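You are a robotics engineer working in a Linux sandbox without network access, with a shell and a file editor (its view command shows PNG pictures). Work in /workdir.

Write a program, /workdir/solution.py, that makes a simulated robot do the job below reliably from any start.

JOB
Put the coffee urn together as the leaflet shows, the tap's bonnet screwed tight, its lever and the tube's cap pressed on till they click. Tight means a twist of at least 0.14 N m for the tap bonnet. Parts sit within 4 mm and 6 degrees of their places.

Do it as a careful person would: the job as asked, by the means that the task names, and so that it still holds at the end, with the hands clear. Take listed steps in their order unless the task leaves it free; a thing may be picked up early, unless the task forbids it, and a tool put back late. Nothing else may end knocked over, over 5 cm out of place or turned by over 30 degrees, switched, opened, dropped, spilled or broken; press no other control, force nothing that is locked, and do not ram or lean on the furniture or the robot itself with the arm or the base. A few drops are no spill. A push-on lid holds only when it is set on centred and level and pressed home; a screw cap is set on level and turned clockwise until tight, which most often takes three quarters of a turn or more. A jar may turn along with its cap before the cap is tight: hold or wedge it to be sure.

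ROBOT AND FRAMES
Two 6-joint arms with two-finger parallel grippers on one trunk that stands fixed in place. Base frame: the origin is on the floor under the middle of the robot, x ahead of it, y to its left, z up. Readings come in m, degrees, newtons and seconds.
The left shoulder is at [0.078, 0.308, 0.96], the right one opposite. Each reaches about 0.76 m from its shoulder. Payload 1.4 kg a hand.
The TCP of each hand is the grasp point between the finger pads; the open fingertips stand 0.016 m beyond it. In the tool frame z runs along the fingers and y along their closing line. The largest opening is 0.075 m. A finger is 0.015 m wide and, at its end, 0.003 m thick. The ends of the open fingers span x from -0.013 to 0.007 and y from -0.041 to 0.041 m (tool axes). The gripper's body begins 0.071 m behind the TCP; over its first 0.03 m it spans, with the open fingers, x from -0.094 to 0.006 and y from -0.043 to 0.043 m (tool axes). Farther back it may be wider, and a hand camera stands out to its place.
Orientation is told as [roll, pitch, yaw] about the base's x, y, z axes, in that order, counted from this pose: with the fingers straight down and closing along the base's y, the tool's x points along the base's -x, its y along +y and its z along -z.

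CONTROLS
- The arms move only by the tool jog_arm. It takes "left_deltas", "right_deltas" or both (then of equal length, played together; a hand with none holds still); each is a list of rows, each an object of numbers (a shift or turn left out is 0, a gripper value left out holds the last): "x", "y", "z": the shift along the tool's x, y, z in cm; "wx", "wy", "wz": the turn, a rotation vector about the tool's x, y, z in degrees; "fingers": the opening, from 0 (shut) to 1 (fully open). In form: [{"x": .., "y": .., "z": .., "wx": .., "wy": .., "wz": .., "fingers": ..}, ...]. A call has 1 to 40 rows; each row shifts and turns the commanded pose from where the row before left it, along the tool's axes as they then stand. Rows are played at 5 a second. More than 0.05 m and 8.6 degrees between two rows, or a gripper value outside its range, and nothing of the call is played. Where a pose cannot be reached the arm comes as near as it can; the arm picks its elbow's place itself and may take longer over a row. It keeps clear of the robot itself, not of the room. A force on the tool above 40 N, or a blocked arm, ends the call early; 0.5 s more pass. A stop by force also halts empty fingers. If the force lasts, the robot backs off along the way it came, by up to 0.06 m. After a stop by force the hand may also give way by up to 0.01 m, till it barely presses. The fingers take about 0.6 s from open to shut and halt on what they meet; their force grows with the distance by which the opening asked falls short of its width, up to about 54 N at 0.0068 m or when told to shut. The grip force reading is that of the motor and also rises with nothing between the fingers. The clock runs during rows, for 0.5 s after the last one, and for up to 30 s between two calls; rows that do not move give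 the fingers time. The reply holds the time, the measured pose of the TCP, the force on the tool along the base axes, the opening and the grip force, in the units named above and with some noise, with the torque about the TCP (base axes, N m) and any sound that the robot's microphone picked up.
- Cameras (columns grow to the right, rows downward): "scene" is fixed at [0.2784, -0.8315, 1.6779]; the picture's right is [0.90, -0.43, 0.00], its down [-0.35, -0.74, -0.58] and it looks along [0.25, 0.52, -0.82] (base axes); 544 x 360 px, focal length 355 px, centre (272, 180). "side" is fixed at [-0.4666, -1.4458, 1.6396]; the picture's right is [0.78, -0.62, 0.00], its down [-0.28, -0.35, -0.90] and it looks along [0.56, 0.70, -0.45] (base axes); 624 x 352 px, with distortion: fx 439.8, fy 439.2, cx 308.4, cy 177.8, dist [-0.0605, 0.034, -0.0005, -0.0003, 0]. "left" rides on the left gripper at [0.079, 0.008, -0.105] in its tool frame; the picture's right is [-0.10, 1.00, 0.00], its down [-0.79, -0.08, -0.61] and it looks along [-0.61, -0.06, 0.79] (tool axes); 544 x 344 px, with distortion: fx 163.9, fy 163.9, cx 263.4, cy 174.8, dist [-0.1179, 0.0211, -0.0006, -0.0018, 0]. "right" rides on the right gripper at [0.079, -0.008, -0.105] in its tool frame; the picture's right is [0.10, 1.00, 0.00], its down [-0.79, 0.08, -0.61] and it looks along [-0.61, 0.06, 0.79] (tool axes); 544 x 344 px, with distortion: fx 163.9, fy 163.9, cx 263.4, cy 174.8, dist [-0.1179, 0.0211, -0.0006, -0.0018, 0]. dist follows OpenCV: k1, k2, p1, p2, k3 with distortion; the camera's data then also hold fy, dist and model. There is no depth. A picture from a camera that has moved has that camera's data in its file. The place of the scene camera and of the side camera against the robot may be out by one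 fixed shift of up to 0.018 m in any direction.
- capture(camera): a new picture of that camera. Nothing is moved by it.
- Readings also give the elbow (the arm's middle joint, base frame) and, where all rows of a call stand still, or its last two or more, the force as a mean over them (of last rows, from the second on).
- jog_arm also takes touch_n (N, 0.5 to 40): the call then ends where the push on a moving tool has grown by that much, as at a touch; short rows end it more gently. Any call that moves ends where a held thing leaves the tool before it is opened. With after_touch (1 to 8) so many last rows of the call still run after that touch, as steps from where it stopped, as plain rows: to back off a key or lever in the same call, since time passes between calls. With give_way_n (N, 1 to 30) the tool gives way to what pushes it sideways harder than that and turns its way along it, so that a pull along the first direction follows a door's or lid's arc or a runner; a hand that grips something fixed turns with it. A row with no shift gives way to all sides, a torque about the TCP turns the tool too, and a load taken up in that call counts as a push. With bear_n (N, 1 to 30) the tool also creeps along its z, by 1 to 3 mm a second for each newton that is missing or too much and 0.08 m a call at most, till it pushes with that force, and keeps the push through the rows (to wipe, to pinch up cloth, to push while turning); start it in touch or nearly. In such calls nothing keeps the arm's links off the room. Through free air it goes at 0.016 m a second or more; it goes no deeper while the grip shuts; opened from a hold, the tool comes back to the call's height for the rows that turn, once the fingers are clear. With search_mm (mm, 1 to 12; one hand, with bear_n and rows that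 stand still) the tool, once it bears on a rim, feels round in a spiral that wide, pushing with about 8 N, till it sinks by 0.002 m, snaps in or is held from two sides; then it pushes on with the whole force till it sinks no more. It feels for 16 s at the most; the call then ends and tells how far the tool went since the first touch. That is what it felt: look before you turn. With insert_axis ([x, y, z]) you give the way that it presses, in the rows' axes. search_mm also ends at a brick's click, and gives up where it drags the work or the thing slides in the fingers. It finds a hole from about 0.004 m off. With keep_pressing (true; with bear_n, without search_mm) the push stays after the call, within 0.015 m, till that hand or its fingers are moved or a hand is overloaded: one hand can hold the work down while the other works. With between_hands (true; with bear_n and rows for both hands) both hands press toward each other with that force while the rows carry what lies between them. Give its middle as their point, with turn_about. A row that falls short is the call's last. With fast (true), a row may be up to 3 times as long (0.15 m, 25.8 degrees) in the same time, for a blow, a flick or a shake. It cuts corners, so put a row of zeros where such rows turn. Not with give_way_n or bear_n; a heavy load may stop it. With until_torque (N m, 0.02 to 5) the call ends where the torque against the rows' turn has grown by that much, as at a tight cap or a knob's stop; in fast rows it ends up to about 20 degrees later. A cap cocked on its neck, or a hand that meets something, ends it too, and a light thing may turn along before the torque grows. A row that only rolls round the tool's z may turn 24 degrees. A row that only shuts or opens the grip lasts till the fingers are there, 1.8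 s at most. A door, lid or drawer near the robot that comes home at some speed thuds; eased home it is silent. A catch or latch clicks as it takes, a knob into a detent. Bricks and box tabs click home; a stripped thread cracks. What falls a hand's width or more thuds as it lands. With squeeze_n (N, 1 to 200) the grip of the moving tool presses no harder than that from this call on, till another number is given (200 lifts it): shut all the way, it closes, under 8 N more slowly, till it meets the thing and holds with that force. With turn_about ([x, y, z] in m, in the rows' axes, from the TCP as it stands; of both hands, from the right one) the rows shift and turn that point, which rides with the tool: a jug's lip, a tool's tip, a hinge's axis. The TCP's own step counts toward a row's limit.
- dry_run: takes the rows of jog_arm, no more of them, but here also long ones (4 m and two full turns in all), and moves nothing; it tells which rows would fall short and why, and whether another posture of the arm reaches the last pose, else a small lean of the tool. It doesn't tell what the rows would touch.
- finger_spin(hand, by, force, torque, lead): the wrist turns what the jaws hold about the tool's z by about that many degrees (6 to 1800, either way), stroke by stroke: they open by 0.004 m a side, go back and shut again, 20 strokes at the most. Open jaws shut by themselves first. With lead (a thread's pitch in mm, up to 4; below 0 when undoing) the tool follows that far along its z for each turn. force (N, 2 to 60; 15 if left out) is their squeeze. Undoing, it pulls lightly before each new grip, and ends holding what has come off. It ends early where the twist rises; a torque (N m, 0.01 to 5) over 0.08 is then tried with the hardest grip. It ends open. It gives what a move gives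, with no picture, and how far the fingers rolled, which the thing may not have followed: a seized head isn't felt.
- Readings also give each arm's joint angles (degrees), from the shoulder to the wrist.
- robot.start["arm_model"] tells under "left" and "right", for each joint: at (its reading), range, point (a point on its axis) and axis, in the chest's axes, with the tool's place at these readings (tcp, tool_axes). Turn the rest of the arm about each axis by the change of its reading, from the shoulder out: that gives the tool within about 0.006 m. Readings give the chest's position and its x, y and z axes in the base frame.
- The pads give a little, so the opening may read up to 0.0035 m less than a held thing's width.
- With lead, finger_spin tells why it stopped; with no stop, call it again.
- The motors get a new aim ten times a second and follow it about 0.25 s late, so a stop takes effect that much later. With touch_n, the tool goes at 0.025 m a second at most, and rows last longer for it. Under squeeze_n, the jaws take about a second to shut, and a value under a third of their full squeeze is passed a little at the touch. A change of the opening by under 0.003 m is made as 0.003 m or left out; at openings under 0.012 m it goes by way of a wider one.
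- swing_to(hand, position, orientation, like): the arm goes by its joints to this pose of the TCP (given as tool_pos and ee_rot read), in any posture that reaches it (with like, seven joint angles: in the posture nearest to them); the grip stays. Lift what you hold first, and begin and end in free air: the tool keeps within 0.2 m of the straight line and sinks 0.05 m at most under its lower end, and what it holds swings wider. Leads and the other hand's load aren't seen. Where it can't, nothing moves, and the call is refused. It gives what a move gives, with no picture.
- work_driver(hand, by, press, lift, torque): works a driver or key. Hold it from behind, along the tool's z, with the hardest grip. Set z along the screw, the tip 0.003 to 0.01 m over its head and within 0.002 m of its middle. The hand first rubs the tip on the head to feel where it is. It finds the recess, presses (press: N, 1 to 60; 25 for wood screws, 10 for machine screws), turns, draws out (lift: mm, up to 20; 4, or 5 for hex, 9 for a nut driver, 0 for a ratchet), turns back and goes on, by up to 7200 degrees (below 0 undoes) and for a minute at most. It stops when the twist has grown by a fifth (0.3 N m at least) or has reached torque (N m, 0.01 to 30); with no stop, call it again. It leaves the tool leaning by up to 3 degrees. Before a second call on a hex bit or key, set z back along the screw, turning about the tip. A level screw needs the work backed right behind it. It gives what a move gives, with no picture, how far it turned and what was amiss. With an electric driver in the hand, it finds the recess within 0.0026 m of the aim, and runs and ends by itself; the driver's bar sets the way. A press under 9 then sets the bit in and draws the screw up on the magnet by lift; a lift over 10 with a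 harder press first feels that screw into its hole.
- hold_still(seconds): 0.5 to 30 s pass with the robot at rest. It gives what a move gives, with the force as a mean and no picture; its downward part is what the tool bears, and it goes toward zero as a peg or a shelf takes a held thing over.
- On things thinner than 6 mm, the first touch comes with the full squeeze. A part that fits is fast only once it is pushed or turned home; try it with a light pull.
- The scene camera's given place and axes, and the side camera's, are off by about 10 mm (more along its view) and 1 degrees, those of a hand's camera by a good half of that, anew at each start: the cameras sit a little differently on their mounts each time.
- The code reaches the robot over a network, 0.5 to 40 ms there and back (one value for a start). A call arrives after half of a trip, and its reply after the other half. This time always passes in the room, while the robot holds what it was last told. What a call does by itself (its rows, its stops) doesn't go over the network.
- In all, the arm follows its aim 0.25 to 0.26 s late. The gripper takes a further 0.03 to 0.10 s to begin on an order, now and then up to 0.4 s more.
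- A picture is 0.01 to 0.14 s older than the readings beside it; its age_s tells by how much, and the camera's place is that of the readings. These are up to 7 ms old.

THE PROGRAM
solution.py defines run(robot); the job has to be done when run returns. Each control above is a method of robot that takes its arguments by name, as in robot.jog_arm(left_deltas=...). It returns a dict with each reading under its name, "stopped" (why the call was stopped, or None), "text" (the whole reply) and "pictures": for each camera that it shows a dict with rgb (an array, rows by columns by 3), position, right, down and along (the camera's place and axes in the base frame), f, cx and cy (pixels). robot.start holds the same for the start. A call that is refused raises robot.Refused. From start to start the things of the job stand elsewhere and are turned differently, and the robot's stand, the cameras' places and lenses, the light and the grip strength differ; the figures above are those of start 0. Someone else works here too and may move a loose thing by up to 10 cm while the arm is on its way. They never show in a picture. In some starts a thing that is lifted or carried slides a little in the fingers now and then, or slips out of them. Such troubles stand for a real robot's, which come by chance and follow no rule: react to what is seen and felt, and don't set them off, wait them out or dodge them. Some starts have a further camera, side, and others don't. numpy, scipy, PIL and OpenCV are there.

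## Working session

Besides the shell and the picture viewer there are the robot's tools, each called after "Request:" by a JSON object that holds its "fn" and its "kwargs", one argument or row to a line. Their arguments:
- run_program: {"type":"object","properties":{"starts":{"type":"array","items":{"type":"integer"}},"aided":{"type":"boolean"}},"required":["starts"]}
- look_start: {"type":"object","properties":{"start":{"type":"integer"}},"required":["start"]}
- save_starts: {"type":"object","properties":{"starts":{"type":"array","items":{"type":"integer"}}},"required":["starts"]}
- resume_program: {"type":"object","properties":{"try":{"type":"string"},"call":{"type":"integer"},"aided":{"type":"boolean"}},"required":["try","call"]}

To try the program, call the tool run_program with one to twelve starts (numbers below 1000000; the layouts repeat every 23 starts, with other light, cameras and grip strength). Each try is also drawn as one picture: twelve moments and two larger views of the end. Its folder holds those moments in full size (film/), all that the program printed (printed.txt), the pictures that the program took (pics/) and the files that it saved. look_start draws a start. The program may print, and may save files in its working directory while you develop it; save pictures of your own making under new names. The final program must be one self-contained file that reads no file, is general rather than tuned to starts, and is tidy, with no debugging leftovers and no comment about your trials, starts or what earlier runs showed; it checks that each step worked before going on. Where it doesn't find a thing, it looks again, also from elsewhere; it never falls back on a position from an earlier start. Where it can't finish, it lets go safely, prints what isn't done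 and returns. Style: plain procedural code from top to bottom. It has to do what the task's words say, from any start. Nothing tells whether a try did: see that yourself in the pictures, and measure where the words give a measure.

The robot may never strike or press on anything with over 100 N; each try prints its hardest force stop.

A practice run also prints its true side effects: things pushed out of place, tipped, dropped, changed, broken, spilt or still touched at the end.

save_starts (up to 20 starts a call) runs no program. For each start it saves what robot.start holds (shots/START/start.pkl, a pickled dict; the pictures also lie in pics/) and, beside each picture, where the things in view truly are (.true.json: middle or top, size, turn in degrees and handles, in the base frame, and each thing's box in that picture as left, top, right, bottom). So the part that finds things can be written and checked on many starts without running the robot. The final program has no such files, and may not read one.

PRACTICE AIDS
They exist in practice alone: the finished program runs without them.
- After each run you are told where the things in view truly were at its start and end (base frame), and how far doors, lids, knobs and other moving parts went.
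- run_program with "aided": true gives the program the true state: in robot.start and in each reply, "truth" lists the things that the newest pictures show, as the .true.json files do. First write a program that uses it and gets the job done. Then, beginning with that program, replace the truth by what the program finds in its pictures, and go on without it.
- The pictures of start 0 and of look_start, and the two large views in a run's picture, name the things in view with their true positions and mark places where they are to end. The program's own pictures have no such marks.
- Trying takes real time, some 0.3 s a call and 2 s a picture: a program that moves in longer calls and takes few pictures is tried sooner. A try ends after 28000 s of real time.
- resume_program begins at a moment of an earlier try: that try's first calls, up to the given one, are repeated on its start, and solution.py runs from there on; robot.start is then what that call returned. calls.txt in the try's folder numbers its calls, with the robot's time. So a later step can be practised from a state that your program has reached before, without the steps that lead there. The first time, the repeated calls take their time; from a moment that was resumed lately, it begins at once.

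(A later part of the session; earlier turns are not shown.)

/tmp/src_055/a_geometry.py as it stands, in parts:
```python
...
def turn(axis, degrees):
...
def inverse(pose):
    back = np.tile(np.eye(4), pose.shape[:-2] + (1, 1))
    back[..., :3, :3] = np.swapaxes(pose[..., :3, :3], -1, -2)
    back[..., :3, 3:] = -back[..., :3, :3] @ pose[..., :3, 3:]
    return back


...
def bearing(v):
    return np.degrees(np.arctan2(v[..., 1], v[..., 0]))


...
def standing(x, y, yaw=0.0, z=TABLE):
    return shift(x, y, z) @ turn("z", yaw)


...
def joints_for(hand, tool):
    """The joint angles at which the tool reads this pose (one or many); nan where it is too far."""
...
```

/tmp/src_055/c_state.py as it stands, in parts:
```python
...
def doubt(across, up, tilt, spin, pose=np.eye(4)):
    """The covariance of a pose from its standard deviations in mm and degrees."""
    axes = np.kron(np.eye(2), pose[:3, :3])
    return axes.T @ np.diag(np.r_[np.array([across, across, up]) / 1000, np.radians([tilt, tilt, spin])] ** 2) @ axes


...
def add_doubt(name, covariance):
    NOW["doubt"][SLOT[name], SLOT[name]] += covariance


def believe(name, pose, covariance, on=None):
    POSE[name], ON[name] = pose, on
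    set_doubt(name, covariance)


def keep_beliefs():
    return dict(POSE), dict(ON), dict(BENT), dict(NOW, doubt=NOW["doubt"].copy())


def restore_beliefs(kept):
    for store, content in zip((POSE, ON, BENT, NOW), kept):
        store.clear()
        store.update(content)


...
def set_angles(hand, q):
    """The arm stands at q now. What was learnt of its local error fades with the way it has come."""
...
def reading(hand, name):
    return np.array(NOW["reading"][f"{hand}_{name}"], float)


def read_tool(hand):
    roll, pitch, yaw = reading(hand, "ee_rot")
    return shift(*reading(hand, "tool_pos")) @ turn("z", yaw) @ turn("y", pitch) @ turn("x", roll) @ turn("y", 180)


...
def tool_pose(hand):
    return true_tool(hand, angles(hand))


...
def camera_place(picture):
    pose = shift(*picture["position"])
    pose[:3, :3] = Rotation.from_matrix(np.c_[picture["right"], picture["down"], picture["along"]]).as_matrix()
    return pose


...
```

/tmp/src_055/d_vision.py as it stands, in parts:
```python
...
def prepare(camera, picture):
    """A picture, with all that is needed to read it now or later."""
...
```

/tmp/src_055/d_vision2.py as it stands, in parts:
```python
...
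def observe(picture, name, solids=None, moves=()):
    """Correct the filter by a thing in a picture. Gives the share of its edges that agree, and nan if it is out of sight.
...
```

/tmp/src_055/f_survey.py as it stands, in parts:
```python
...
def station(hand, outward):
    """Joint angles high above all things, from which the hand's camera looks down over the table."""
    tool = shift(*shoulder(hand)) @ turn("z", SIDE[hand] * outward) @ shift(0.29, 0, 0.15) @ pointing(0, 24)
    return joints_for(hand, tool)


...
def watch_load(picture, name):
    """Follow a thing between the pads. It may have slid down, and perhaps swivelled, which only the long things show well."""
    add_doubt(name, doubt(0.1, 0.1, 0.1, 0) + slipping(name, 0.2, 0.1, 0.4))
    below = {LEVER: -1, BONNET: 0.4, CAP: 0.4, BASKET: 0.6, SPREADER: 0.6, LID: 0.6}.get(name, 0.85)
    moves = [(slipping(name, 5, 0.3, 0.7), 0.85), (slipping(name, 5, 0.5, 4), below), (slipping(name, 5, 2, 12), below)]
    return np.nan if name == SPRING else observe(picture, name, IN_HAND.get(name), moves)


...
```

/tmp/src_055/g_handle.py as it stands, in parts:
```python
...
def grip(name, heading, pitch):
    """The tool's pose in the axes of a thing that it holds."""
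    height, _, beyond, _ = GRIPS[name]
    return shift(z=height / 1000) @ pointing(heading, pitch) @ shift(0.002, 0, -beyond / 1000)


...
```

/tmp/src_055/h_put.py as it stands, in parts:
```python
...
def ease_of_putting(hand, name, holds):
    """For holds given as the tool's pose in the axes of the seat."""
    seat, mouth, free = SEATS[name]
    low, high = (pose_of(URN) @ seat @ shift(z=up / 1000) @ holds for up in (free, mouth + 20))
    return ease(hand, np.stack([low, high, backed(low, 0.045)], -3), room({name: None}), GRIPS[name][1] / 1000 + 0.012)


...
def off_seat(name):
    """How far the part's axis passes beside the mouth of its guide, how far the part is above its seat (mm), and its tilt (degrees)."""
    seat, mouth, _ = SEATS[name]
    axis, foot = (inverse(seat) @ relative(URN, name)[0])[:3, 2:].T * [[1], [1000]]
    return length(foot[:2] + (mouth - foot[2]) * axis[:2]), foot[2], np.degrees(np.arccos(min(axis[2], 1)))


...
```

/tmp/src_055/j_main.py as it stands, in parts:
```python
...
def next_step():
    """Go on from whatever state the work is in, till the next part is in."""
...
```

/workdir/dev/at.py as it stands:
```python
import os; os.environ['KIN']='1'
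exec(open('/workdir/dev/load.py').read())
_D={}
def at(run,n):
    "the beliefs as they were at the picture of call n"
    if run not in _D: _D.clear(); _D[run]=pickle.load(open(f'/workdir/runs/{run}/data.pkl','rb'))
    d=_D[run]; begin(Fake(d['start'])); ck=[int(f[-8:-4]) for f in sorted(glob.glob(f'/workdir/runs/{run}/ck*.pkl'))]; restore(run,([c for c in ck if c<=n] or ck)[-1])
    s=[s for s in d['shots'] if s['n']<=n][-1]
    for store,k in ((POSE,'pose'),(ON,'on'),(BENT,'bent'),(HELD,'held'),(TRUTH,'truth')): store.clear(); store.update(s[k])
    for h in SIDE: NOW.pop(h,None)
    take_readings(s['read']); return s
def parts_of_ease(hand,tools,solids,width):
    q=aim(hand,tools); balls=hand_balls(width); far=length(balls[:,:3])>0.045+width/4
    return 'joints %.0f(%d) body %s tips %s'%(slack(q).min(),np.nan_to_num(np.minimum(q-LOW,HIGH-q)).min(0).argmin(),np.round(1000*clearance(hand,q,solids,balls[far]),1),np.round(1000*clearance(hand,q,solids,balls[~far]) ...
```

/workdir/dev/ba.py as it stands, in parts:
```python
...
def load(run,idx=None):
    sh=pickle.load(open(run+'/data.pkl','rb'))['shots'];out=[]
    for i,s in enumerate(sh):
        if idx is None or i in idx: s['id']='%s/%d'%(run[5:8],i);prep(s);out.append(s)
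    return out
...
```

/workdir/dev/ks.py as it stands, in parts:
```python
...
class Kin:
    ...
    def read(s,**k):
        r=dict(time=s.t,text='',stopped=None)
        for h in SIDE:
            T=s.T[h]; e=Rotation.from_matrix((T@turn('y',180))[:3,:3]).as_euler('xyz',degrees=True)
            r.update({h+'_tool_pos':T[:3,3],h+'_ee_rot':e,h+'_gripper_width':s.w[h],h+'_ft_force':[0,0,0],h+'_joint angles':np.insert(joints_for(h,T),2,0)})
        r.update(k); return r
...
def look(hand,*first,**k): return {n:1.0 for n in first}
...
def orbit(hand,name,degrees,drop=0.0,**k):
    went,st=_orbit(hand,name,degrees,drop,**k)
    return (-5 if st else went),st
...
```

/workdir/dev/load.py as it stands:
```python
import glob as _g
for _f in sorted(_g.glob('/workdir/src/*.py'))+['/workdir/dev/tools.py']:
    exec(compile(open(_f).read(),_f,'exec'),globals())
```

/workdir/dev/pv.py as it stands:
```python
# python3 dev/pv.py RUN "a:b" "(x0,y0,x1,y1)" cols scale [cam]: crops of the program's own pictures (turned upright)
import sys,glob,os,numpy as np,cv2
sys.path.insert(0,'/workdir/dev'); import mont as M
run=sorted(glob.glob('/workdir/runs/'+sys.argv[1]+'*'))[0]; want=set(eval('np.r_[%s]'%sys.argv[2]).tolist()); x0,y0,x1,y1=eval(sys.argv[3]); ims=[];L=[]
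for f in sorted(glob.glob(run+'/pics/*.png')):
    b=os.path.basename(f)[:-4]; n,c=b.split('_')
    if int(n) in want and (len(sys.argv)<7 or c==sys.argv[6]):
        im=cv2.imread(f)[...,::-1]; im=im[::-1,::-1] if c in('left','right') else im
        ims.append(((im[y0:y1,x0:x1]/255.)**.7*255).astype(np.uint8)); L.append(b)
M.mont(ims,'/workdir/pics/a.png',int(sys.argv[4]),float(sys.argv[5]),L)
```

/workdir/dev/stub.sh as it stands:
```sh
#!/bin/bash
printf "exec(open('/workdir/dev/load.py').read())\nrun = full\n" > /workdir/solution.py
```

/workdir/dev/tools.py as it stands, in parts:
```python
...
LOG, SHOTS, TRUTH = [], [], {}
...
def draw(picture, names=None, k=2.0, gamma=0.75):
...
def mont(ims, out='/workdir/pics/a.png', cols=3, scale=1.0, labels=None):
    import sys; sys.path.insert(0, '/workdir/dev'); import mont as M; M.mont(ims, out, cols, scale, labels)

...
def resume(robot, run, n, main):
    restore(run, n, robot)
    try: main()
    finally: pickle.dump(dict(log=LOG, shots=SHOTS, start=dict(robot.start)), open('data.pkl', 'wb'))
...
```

```bash
cd /workdir && cat runs/055_start125/pics/298_left.json | head -c 600; echo; cat > /tmp/e.py <<'E'
exec(open('/workdir/dev/at.py').read())
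import json
at('056_start125',275); S=_D['056_start125']['start']; NOW['reading']=dict(S); M={h:inverse(read_tool(h))@camera_place(S['pictures'][h]) for h in SIDE}
def pic(tag,w):
    h=tag.split('_')[1]; p=json.load(open(f'runs/055_start125/pics/{tag}.json')); p['rgb']=cv2.imread(f'runs/055_start125/pics/{tag}.png')[...,::-1]
    set_angles(h,joints_for(h,camera_place(p)@inverse(M[h]))); set_angles(OTHER[h],station(OTHER[h],45)); NOW['reading'][h+'_gripper_width']=w; return prepare(h,p)
ims=[]
for tag in ('267_left','269_left','298_left','306_right','357_right'):
    at('056_start125',275); HELD.clear(); NOW['reading']=dict(NOW['reading']); add_doubt(URN,doubt(8,0,0,4))
    for t in ('259_left','262_left','263_right'): observe(pic(t,.05),URN)
    p=pic(tag,.035); a=observe(p,URN); b=observe(p,BOARD)
    on=BOARD if tag<'27' else URN; r=[]
    for y0 in (-12,-6,0,6,12):
        believe(LEVER,(ON_BOARD[LEVER] if on==BOARD else SEATS[LEVER][0])@turn('z',y0),doubt(1.5,1,.5,12),on); k=keep_beliefs(); s=observe(p,LEVER); r.append('%.0f(%.2f)'%(bearing(POSE[LEVER][:,0])-90*(on==BOARD),s)); restore_beliefs(k)
    print(tag,'urn %.2f'%a,POSE[URN][:2,3],round(bearing(POSE[URN][:,0])),r)
E
python3 /tmp/e.py 2>&1 | cut -c1-220
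```

```text
{"position": [0.3578, 0.0599, 0.9359], "right": [0.8562, 0.5161, 0.0234], "down": [0.0208, -0.0797, 0.9966], "along": [0.5163, -0.8528, -0.0789], "f": 163.9, "cx": 263.4, "cy": 174.8, "fy": 163.9, "dist": [-0.1179, 0.0211, -0.0006, -0.0018, 0], "model": "radial", "age_s": 0.032}
267_left urn 0.90 [ 0.605  -0.0927] 172 ['1(0.95)', '1(0.95)', '2(0.95)', '3(0.95)', '3(0.95)']
269_left urn 0.82 [ 0.6053 -0.093 ] 172 ['-3(0.94)', '-2(0.94)', '-1(0.94)', '-1(0.94)', '-0(0.94)']
298_left urn 0.77 [ 0.6056 -0.0918] 172 ['9(0.95)', '10(0.95)', '10(0.95)', '11(0.95)', '11(0.95)']
306_right urn 0.63 [ 0.6051 -0.0929] 172 ['-4(0.85)', '-3(0.85)', '-2(0.88)', '-0(0.88)', '2(0.85)']
357_right urn 0.74 [ 0.6055 -0.0929] 172 ['-1(0.81)', '-3(0.65)', '-2(0.65)', '-2(0.61)', '-0(0.81)']
```

```bash
cd /workdir && python3 dev/pv.py 055_start125 "269,275,279,283,288,298" "(240,110,320,240)" 6 3.2 && cp pics/a.png /tmp/a1.png; grep -n "lever" runs/056_start125/notes.txt | grep -v " look " | cut -c1-170; ls runs/056_start125/pics | grep left.png | tr '\n' ' ' | sed 's/_left.png//g' | cut -c150-330
```

```text
90:251 413s TAKEN left pitch 45 tap lever est in urn [ 180.8 -146.2   56. ] tilt 0.2 | true in urn [ 180.6 -147.1] z [ 55. 107.] tilt 0 yaw 9 F [0.2, 0.1, -0.4] w 19.9  
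100:262 425s aligned tap lever up 10 est 1.8 0.3 true 0.9 -0.4 tilt 1 pitch 46
101:264 427s lowered left 6.2 tap lever est in urn [163.5   1.7 130.8] tilt 0.6 | true in urn [163.3   0. ] z [130. 182.] tilt 1 yaw 0 F [-0.6, 0.6, 1.8] w 19.9 stopped i
111:274 435s aligned tap lever up 6 est -1.2 1.3 true -0.9 0.3 tilt 1 pitch 45
112:275 436s lowered left -0.2 tap lever est in urn [165.2  -1.2 124.4] tilt 0.6 | true in urn [165.6  -1.7] z [123. 176.] tilt 1 yaw -1 F [0.9, -1.1, 0.0] w 19.9  
114:283 444s pressed True tap lever est in urn [165.6   0.8 120.8] tilt 0.7 | true in urn [165.5  -0.7] z [121. 173.] tilt 1 yaw -1 F [-1.0, 0.4, 3.3] w 19.9  
115:285 447s LET GO tap lever est in urn [165.6   0.8 120.8] tilt 0.7 | true in urn [164.5  -0.8] z [121. 173.] tilt 0 yaw -1
298:658 958s   final tap lever est in urn [165.2  -0.  121.4] tilt 0.3 | true in urn [164.3   1.5] z [121. 173.] tilt 0 yaw 2
86 189 194 196 198 200 203 208 268 271 276 279 284 286 288 290 292 298 300 303 305 310 320 323 362 402 433 449 451 454 457 463 466 472 489 496 498 500 531 534 537 543 549 572 579 58
```

View /workdir/pics/a.png

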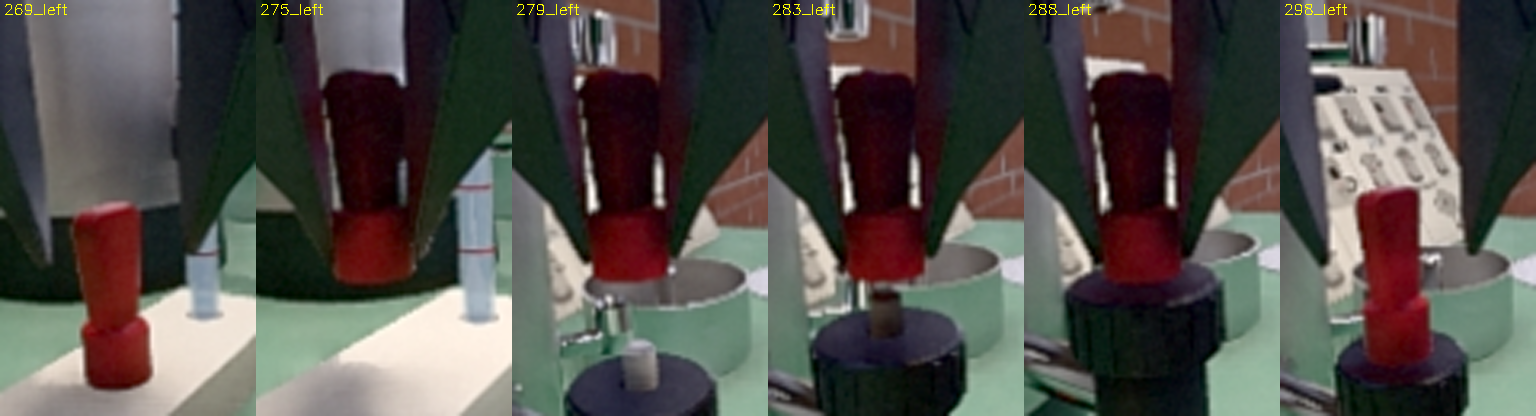

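```bash
cd /workdir && python3 dev/pv.py 056_start125 "279,284,288,292,310,320" "(240,110,320,240)" 6 3.2
```

```text
(no output)
```

View /workdir/pics/a.png

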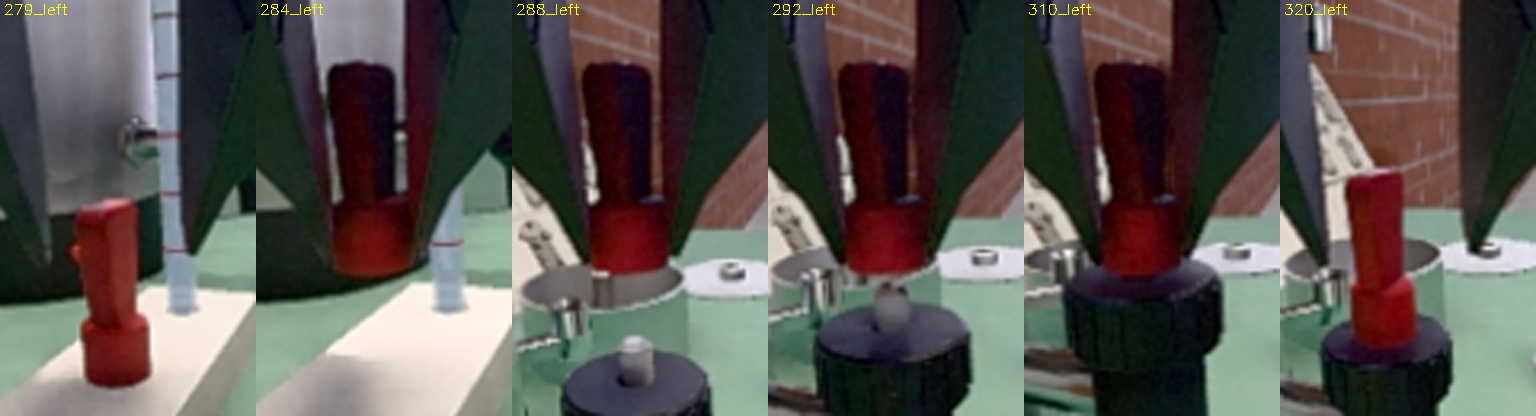

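```bash
cd /workdir && ls runs/056_start125/ck* | tr '\n' ' ' | sed 's/runs.056_start125.//g'; cat > solution.py <<'E'
exec(open('/workdir/dev/load.py').read())
def ease_by_spin(hand):
    name = HELD[hand]
    merit = ease_of_putting(hand, name, turn("z", HEADINGS) @ inverse(POSE[name]))
    return np.where((np.abs(HEADINGS % 180 - 90) <= 40), merit, -1)
_leave = leave_on_seat
def leave_on_seat(hand, spin):
    for d in (-15, -15):
        r = orbit(hand, LEVER, d, until_torque=0.3); look(hand, LEVER, URN)
        print(r, reading(hand, 'torque'), [(n, TRUTH[n]['yaw']) for n in (URN, LEVER, PLUNGER, BONNET)])
    _leave(hand, spin)
def main():
    next_step(); print(NOW['clicks'], [(n, TRUTH[n]['yaw']) for n in (URN, LEVER, PLUNGER, BONNET)])
def run(robot): resume(robot, '056_start125', CK, main)
E
ck=$(python3 -c "
import pickle,glob
print([int(f[-8:-4]) for f in sorted(glob.glob('runs/056_start125/ck*.pkl')) if pickle.load(open(f,'rb'))['ON'].get('tap bonnet')=='coffee urn'][0])"); sed -i "s/CK/$ck/" solution.py; echo; echo $ck
```

```text
ck0017.pkl ck0096.pkl ck0123.pkl ck0154.pkl ck0236.pkl ck0286.pkl ck0323.pkl ck0361.pkl ck0391.pkl ck0429.pkl ck0443.pkl ck0445.pkl ck0466.pkl ck0503.pkl ck0624.pkl ck0656.pkl 
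236
```

Request:
{"fn": "resume_program", "kwargs": {
  "try": "056_start125",
  "call": 236,
  "aided": true
}}

```text
start 125: the program ran to its end; ended at 439 s after 41 calls; force stops 0; side effects: none; picture: runs/057_start125/film.png
truly, at the start (base frame, m): coffee urn middle [0.662, -0.1, 0.87], turned -94.0 degrees; tap plunger middle [0.461, 0.192, 0.789], turned -90.0 degrees; tap spring middle [0.461, 0.137, 0.77], turned -90.0 degrees; sight tube middle [0.462, 0.022, 0.831], turned -90.0 degrees; pump stem middle [0.394, -0.271, 0.835], turned 127.0 degrees; coffee basket middle [0.571, -0.327, 0.775], turned 2.0 degrees; spreader plate middle [0.496, -0.535, 0.748], turned 176.0 degrees; urn lid middle [0.723, 0.232, 0.764], turned -112.0 degrees; tap bonnet middle [0.492, 0.301, 0.749], turned -42.0 degrees; tap lever middle [0.462, 0.079, 0.788], turned -90.0 degrees; tube cap middle [0.41, -0.129, 0.752], turned -64.0 degrees; tap parts board middle [0.462, 0.107, 0.756], turned -90.0 degrees
truly, at the end (base frame, m): coffee urn middle [0.575, -0.089, 0.87], turned -100.0 degrees; tap plunger middle [0.454, -0.069, 0.845], turned -139.0 degrees; sight tube middle [0.462, 0.022, 0.831], turned -90.0 degrees; pump stem middle [0.394, -0.271, 0.835], turned 127.0 degrees; coffee basket middle [0.571, -0.327, 0.775], turned 2.0 degrees; spreader plate middle [0.496, -0.535, 0.748], turned 176.0 degrees; urn lid middle [0.723, 0.232, 0.764], turned -112.0 degrees; tap bonnet middle [0.454, -0.068, 0.851], turned -70.0 degrees; tap lever middle [0.454, -0.068, 0.887], turned -69.0 degrees; tube cap middle [0.41, -0.129, 0.752], turned -64.0 degrees; tap parts board middle [0.462, 0.107, 0.756], turned -90.0 degrees
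(np.float64(-14.882752322240435), None) [-0.07 -0.05  0.03] [('coffee urn', -100.0), ('tap lever', -54.0), ('tap plunger', -124.0), ('tap bonnet', -70.0)]
(np.float64(-15.321066158320605), None) [0.   0.02 0.04] [('coffee urn', -100.0), ('tap lever', -69.0), ('tap plunger', -139.0), ('tap bonnet', -70.0)]
1 [('coffee urn', -100.0), ('tap lever', -69.0), ('tap plunger', -139.0), ('tap bonnet', -70.0)]
```

```bash
cd /workdir && dev/stub.sh; awk 'NF>4' runs/055_start128/calls.txt | head -5 | cut -c1-200; python3 dev/pv.py 055_start128 "100:200" "(200,110,360,270)" 10 1.0 left
```

```text
(no output)
```

View /workdir/pics/a.png

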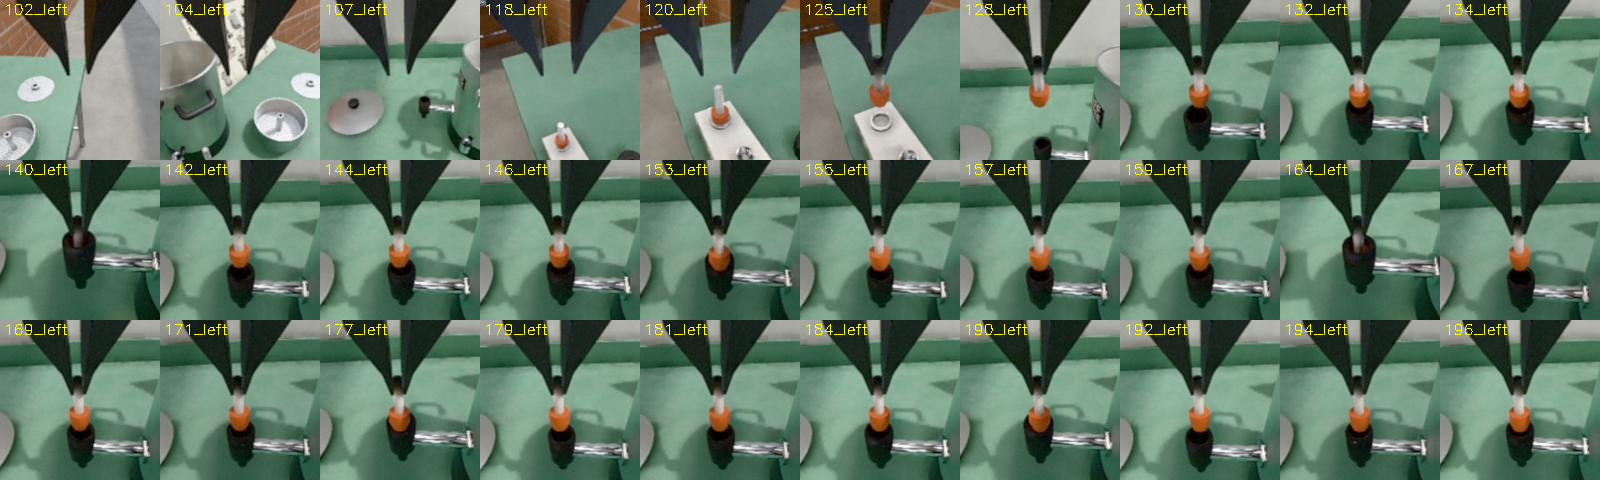

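```bash
cd /workdir && cat >> dev/at.py <<'E'
import json
def pic(run,tag,w):
    "a picture saved by a run without a log, read with the present beliefs"
    S=list(_D.values())[0]['start']; NOW['reading']=dict(S); h=tag.split('_')[1]; M=inverse(read_tool(h))@camera_place(S['pictures'][h])
    p=json.load(open(f'/workdir/runs/{run}/pics/{tag}.json')); p['rgb']=cv2.imread(f'/workdir/runs/{run}/pics/{tag}.png')[...,::-1]
    set_angles(h,joints_for(h,camera_place(p)@inverse(M))); set_angles(OTHER[h],station(OTHER[h],45)); NOW['reading'][h+'_gripper_width']=w; return prepare(h,p)
E
cat > /tmp/e.py <<'E'
exec(open('/workdir/dev/at.py').read())
at('056_start128',110); HELD.clear(); run='055_start128'
believe(URN,standing(0.53-0.014,0.434+0.005,122),doubt(8,.3,.1,3)); POSE.pop(PLUNGER)
for t in ('104','107','128','130'): print(t,observe(pic(run,t+'_left',.009),URN))
p=pic(run,'130_left',.009); pitch=np.degrees(np.arccos(-tool_pose('left')[2,2])); print(pitch)
believe(PLUNGER,inverse(grip(PLUNGER,0,pitch)),doubt(1,1,1,0),'left'); HELD['left']=PLUNGER; ims=[]
for t in ('130','132','134','140','142','144','146','153','155','157','159','164','167','177','190'):
    p=pic(run,t+'_left',.009); VERB['fit'].clear(); watch_load(p,PLUNGER); observe(p,URN,None,[(doubt(3,0,0,2),.85)]); print(t,VERB['fit'],np.round(off_seat(PLUNGER),1))
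    if t in('134','140','153','164'): ims.append(draw(p,[PLUNGER,URN],6)[6*125:6*185,6*235:6*295][::-1,::-1].copy())
mont(ims,cols=4)
E
python3 /tmp/e.py 2>&1 | cut -c1-220
```

```text
104 0.8467432950191571
107 0.8197278911564626
128 0.802013422818792
130 0.7010869565217391
19.61781272622845
130 ['plunger 1.00/45/0', 'urn 0.75/177/2'] [ 3.  56.5  0.1]
132 ['plunger 0.98/45/0', 'urn 0.79/148/5'] [ 3.7 48.5  0.4]
134 ['plunger 0.98/45/0', 'urn 0.81/149/0'] [ 2.5 46.   0.2]
140 ['!plunger 0.42/12/0', 'urn 0.84/135/1'] [0.7 5.1 0.1]
142 ['plunger 1.00/45/0', 'urn 0.76/184/4'] [ 3.5 55.4  0.3]
144 ['plunger 1.00/45/0', 'urn 0.75/154/4'] [ 4.7 50.8  0.5]
146 ['plunger 1.00/45/0', 'urn 0.78/153/0'] [ 3.1 46.7  0.3]
153 ['plunger~0.67 0.97/40/1{fw -0.1 up -3.6 sw 0.1}', 'urn 0.76/147/0'] [ 4.8 32.3  0.3]
155 ['plunger 0.96/45/1', 'urn 0.77/185/3'] [ 6.  55.1  0.6]
157 ['plunger 0.98/45/0', 'urn 0.68/181/4'] [ 2.4 52.   0.7]
159 ['plunger 0.98/45/0', 'urn 0.75/154/1'] [ 1.1 45.8  0.7]
164 ['plunger 0.71/21/0', 'urn 0.80/138/1'] [3.3 5.3 0.3]
167 ['plunger 0.98/45/0', 'urn 0.66/181/4'] [ 1.1 53.6  0.3]
177 ['plunger 0.97/37/1', 'urn 0.80/149/9'] [ 3.9 32.5  0.7]
190 ['plunger 0.86/37/1', 'urn 0.83/144/2'] [ 2.3 31.7  0.1]
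```

View /workdir/pics/a.png

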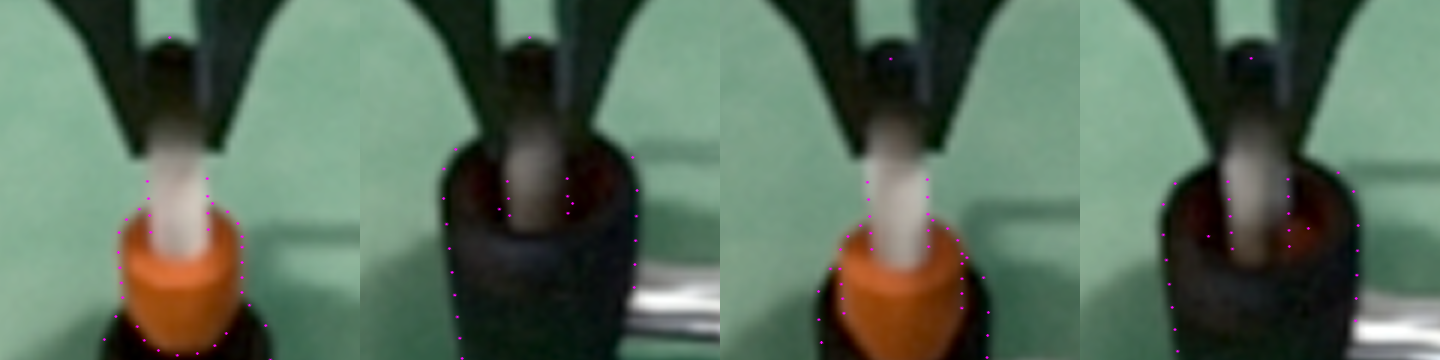

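```bash
cd /workdir && cat runs/055_start128/printed.txt | cut -c1-200; cat dev/ed.py; python3 dev/pv.py 055_start128 "200:300" "(170,90,390,290)" 12 0.65 left
```

```text
Setback: the tap plunger did not go in
The urn is put together.
def _p(f): return '/workdir/'+(f if '/' in f else 'src/'+f+'.py')
def sub(f,a,b,n=1):
    f=_p(f); s=open(f).read(); assert s.count(a)>=1,(f,a[:70]); open(f,'w').write(s.replace(a,b) if n==0 else s.replace(a,b,n))
def cut(f,start,end,new):
    f=_p(f); s=open(f).read(); i=s.index(start); j=s.index(end,i) if end else len(s); open(f,'w').write(s[:i]+new+s[j:])
```

View /workdir/pics/a.png

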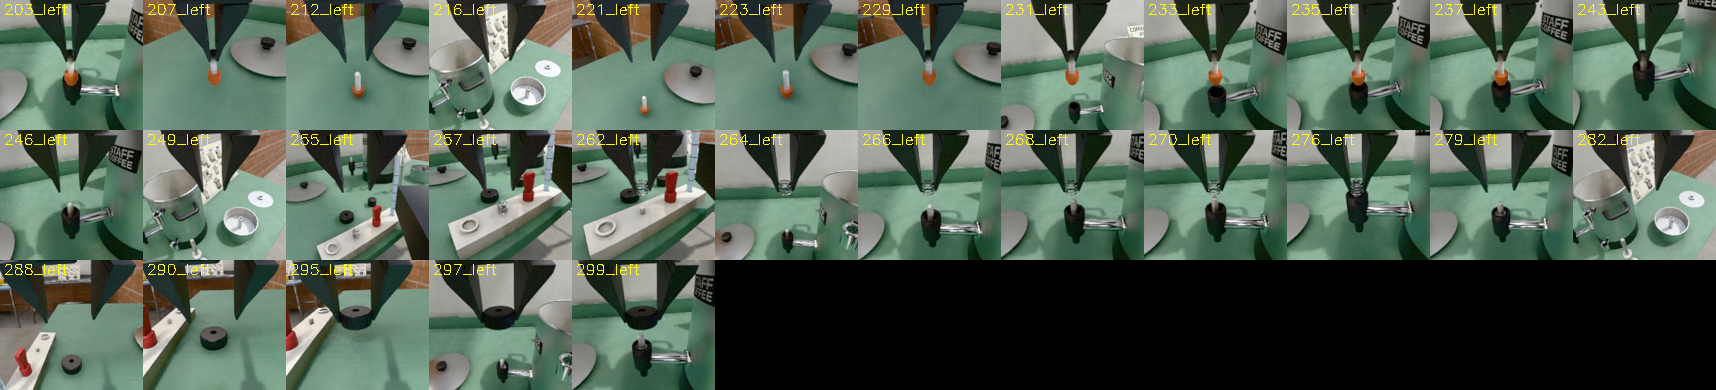

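```bash
cd /workdir && for r in 120 127; do ls runs/055_start$r/pics | grep png | tr '\n' ' ' | sed 's/.png//g; s/_left/l/g; s/_right/r/g; s/_scene/s/g' | cut -c1-1400; echo; done; python3 dev/pv.py 055_start120 "120:820:3" "(150,80,410,300)" 14 0.45
```

```text
000l 000r 000s 000_side 007l 010l 012l 015r 018r 021r 022s 026l 027r 032l 035l 040l 043l 050l 054l 056l 074l 075r 082l 084l 087l 089r 091r 094r 095s 099r 101r 117l 118r 125l 127l 130l 132r 134r 136r 137s 140l 143l 148l 150l 152l 155l 157l 162l 165l 169l 170r 174l 176l 182l 184l 186l 188l 190l 196l 199l 202l 203r 208l 210l 215l 217l 219l 221l 224l 230l 544l 547l 548r 552l 554l 559l 562l 564l 566l 568l 573l 581l 584l 585r 589l 591l 597l 599l 601l 603l 605l 610l 612l 614l 616l 619l 622l 623r 628r 630r 635r 637r 639r 641r 643r 648r 658r 661l 662r 667l 669l 674l 676l 678l 680l 685l 688l 691l 692r 697r 700r 705r 708l 709r 710l 712r 713l 715r 716l 723r 724l 727r 728l 731r 734l 735r 740r 742r 747r 750l 751r 752l 754r 755l 757r 758l 763r 764l 767r 770l 771r 775l 777l 782l 787r 788l 789r 791l 792r 794l 795r 800l 801r 804l 805r 

000l 000r 000s 000_side 007l 010l 012l 015r 017r 020r 021s 025l 026r 031r 034r 039r 042r 048r 052r 055r 072l 073r 081l 083l 086l 088r 090r 093r 094s 098r 100r 116l 117r 124l 127l 129l 131r 133r 136r 137s 140l 143l 148l 150l 154l 156l 158l 163l 167l 170l 171r 176l 178l 183l 185l 188l 190l 192l 197l 200l 204l 205r 209l 211l 217l 219l 221l 223l 225l 231l 306l 309l 310r 315l 317l 322l 324l 326l 328l 330l 335l 344l 347l 348r 352r 354r 360r 362r 364r 366r 368r 373r 375r 378r 380r 382r 384r 386r 391r 394r 397r 401r 404l 405r 409r 411r 416r 418r 420r 422r 425r 430r 438r 441l 442r 446r 448r 454r 456r 458r 460r 466r 468r 470r 472r 478r 480r 482r 485r 487r 493r 495r 497r 499r 505r 507r 509r 513r 519r 522l 523r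 527r 529r 534r 537r 539r 541r 549r 552r 555l 556r 560r 562r 567r 571l 572r 573l 575r 576l 579r 580l 586r 587l 589r 590l 593r 596l 597r 601r 603r 608r 610r 611l 614r 615l 617r 618l 624r 625l 628r 631l 632r 636l 638l 643l 648r 649l 650r 652l 653r 655l 656r 662l 663r 666l 667r 
```

View /workdir/pics/a.png

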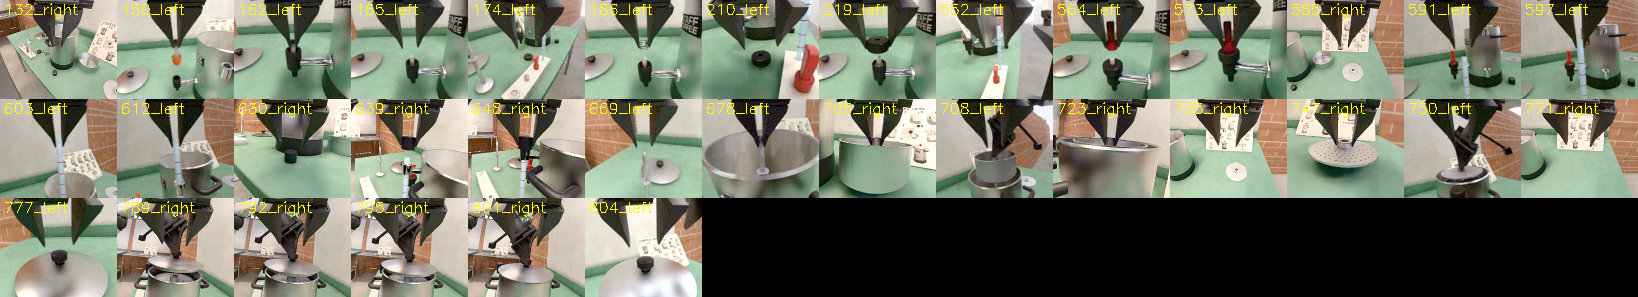

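```bash
cd /workdir && wc -l src/*.py && diff -r src /tmp/src_055 && echo same; cat src/j_main.py
```

```text
  149 src/a_geometry.py
   65 src/b_shapes.py
  220 src/c_state.py
  256 src/d_vision.py
   87 src/d_vision2.py
  237 src/e_motion.py
  329 src/f_survey.py
  204 src/g_handle.py
  186 src/h_put.py
  116 src/i_urn.py
   90 src/j_main.py
 1939 total
same


# ---------------------------------------------------------------- the job

def parts_left():
    return [name for name in SEATS if ON.get(name) != URN]


def swap_ends(name):
    """Take the part's other end for its top."""
    swap, change = shift(z=HEIGHT[name]) @ turn("x", 180), np.eye(6 * len(SLOTS))
    change[SLOT[name], SLOT[name]] = adjoint(inverse(swap))
    POSE[name], NOW["doubt"] = POSE[name] @ swap, change @ NOW["doubt"] @ change.T


def move_for(hand, name):
    """Move a part to a place from where this hand can put it in. False if there is no way."""
    return set_aside(name, [hand], suits=lambda place: best_hold(hand, name, place)["both"] > 0.6)


def fetch(name):
    """Take a part so that it can be put in. If no hand can do both, first move the part or the urn."""
    fussy = 0
    for _ in range(9):
        if not sure(name):
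            raise Trouble(f"the {name} is not found")
        if name in (SPRING, GLASS) and lies(pose_of(name)) and all(best_hold(hand, name)["both"] < 0.5 for hand in SIDE):
            swap_ends(name)
        options = {hand: best_hold(hand, name) for hand in SIDE}
        both, taker = (max(SIDE, key=lambda hand: options[hand][key]) for key in ("both", "taking"))
        if options[both]["both"] > 0.3:
            return take(both, name, options[both]["hold"])
        if name == LID and options[taker]["taking"] < 0.5 and stroke_lid_near():
            continue
        putters = sorted(SIDE, key=lambda hand: -options[hand]["putting"] - 0.2 * (hand == taker))
        if not any(options[hand]["putting"] > 0.5 and move_for(hand, name) for hand in putters):
            fussy = min(fussy + 1, 3)
            bring_urn_near(parts_left(), fussy)
    raise Trouble(f"the {name} cannot be taken so that it goes in")


def put_away(hand):
    set_down(hand, free_places(HELD[hand], [hand]))


def next_step():
    """Go on from whatever state the work is in, till the next part is in."""
    name = parts_left()[0]
    for hand in list(HELD):
        check_hold(hand)
    take_stock()
    if name not in FASTENED and sure(name) and ON[name] is None and seated(name):
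        return hand_over(name, URN)
    for hand in list(HELD):
        if HELD[hand] != name or not NOW["urn is near"]:
            put_away(hand)
    if not NOW["urn is near"]:
        bring_urn_near(parts_left())
        NOW["urn is near"] = True
    if not HELD:
        fetch(name)
    if not put_in(ON[name]):
        if name in (BONNET, CAP) and name in DROPPED:
            swap_ends(name)
        if name != GLASS:
            put_away(ON[name])
        raise Trouble(f"the {name} did not go in")


def attempt(step, *arguments):
    """False if the step ends in trouble."""
    try:
        step(*arguments)
    except (Trouble, ValueError) as trouble:
        print("Setback:", trouble)
        return False
    return True


def run(robot):
    begin(robot)
    NOW.update({"urn is near": False, "setbacks": 0})
    attempt(survey)
    while parts_left() and NOW["setbacks"] < 8:
        NOW["setbacks"] = 0 if attempt(next_step) else NOW["setbacks"] + 1
    for hand in list(HELD):
        attempt(put_away, hand)
    for hand in SIDE:
        attempt(park, hand, 45)
    print(f"Not done: the urn still lacks the {', '.join(parts_left())}." if parts_left() else "The urn is put together.")
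```

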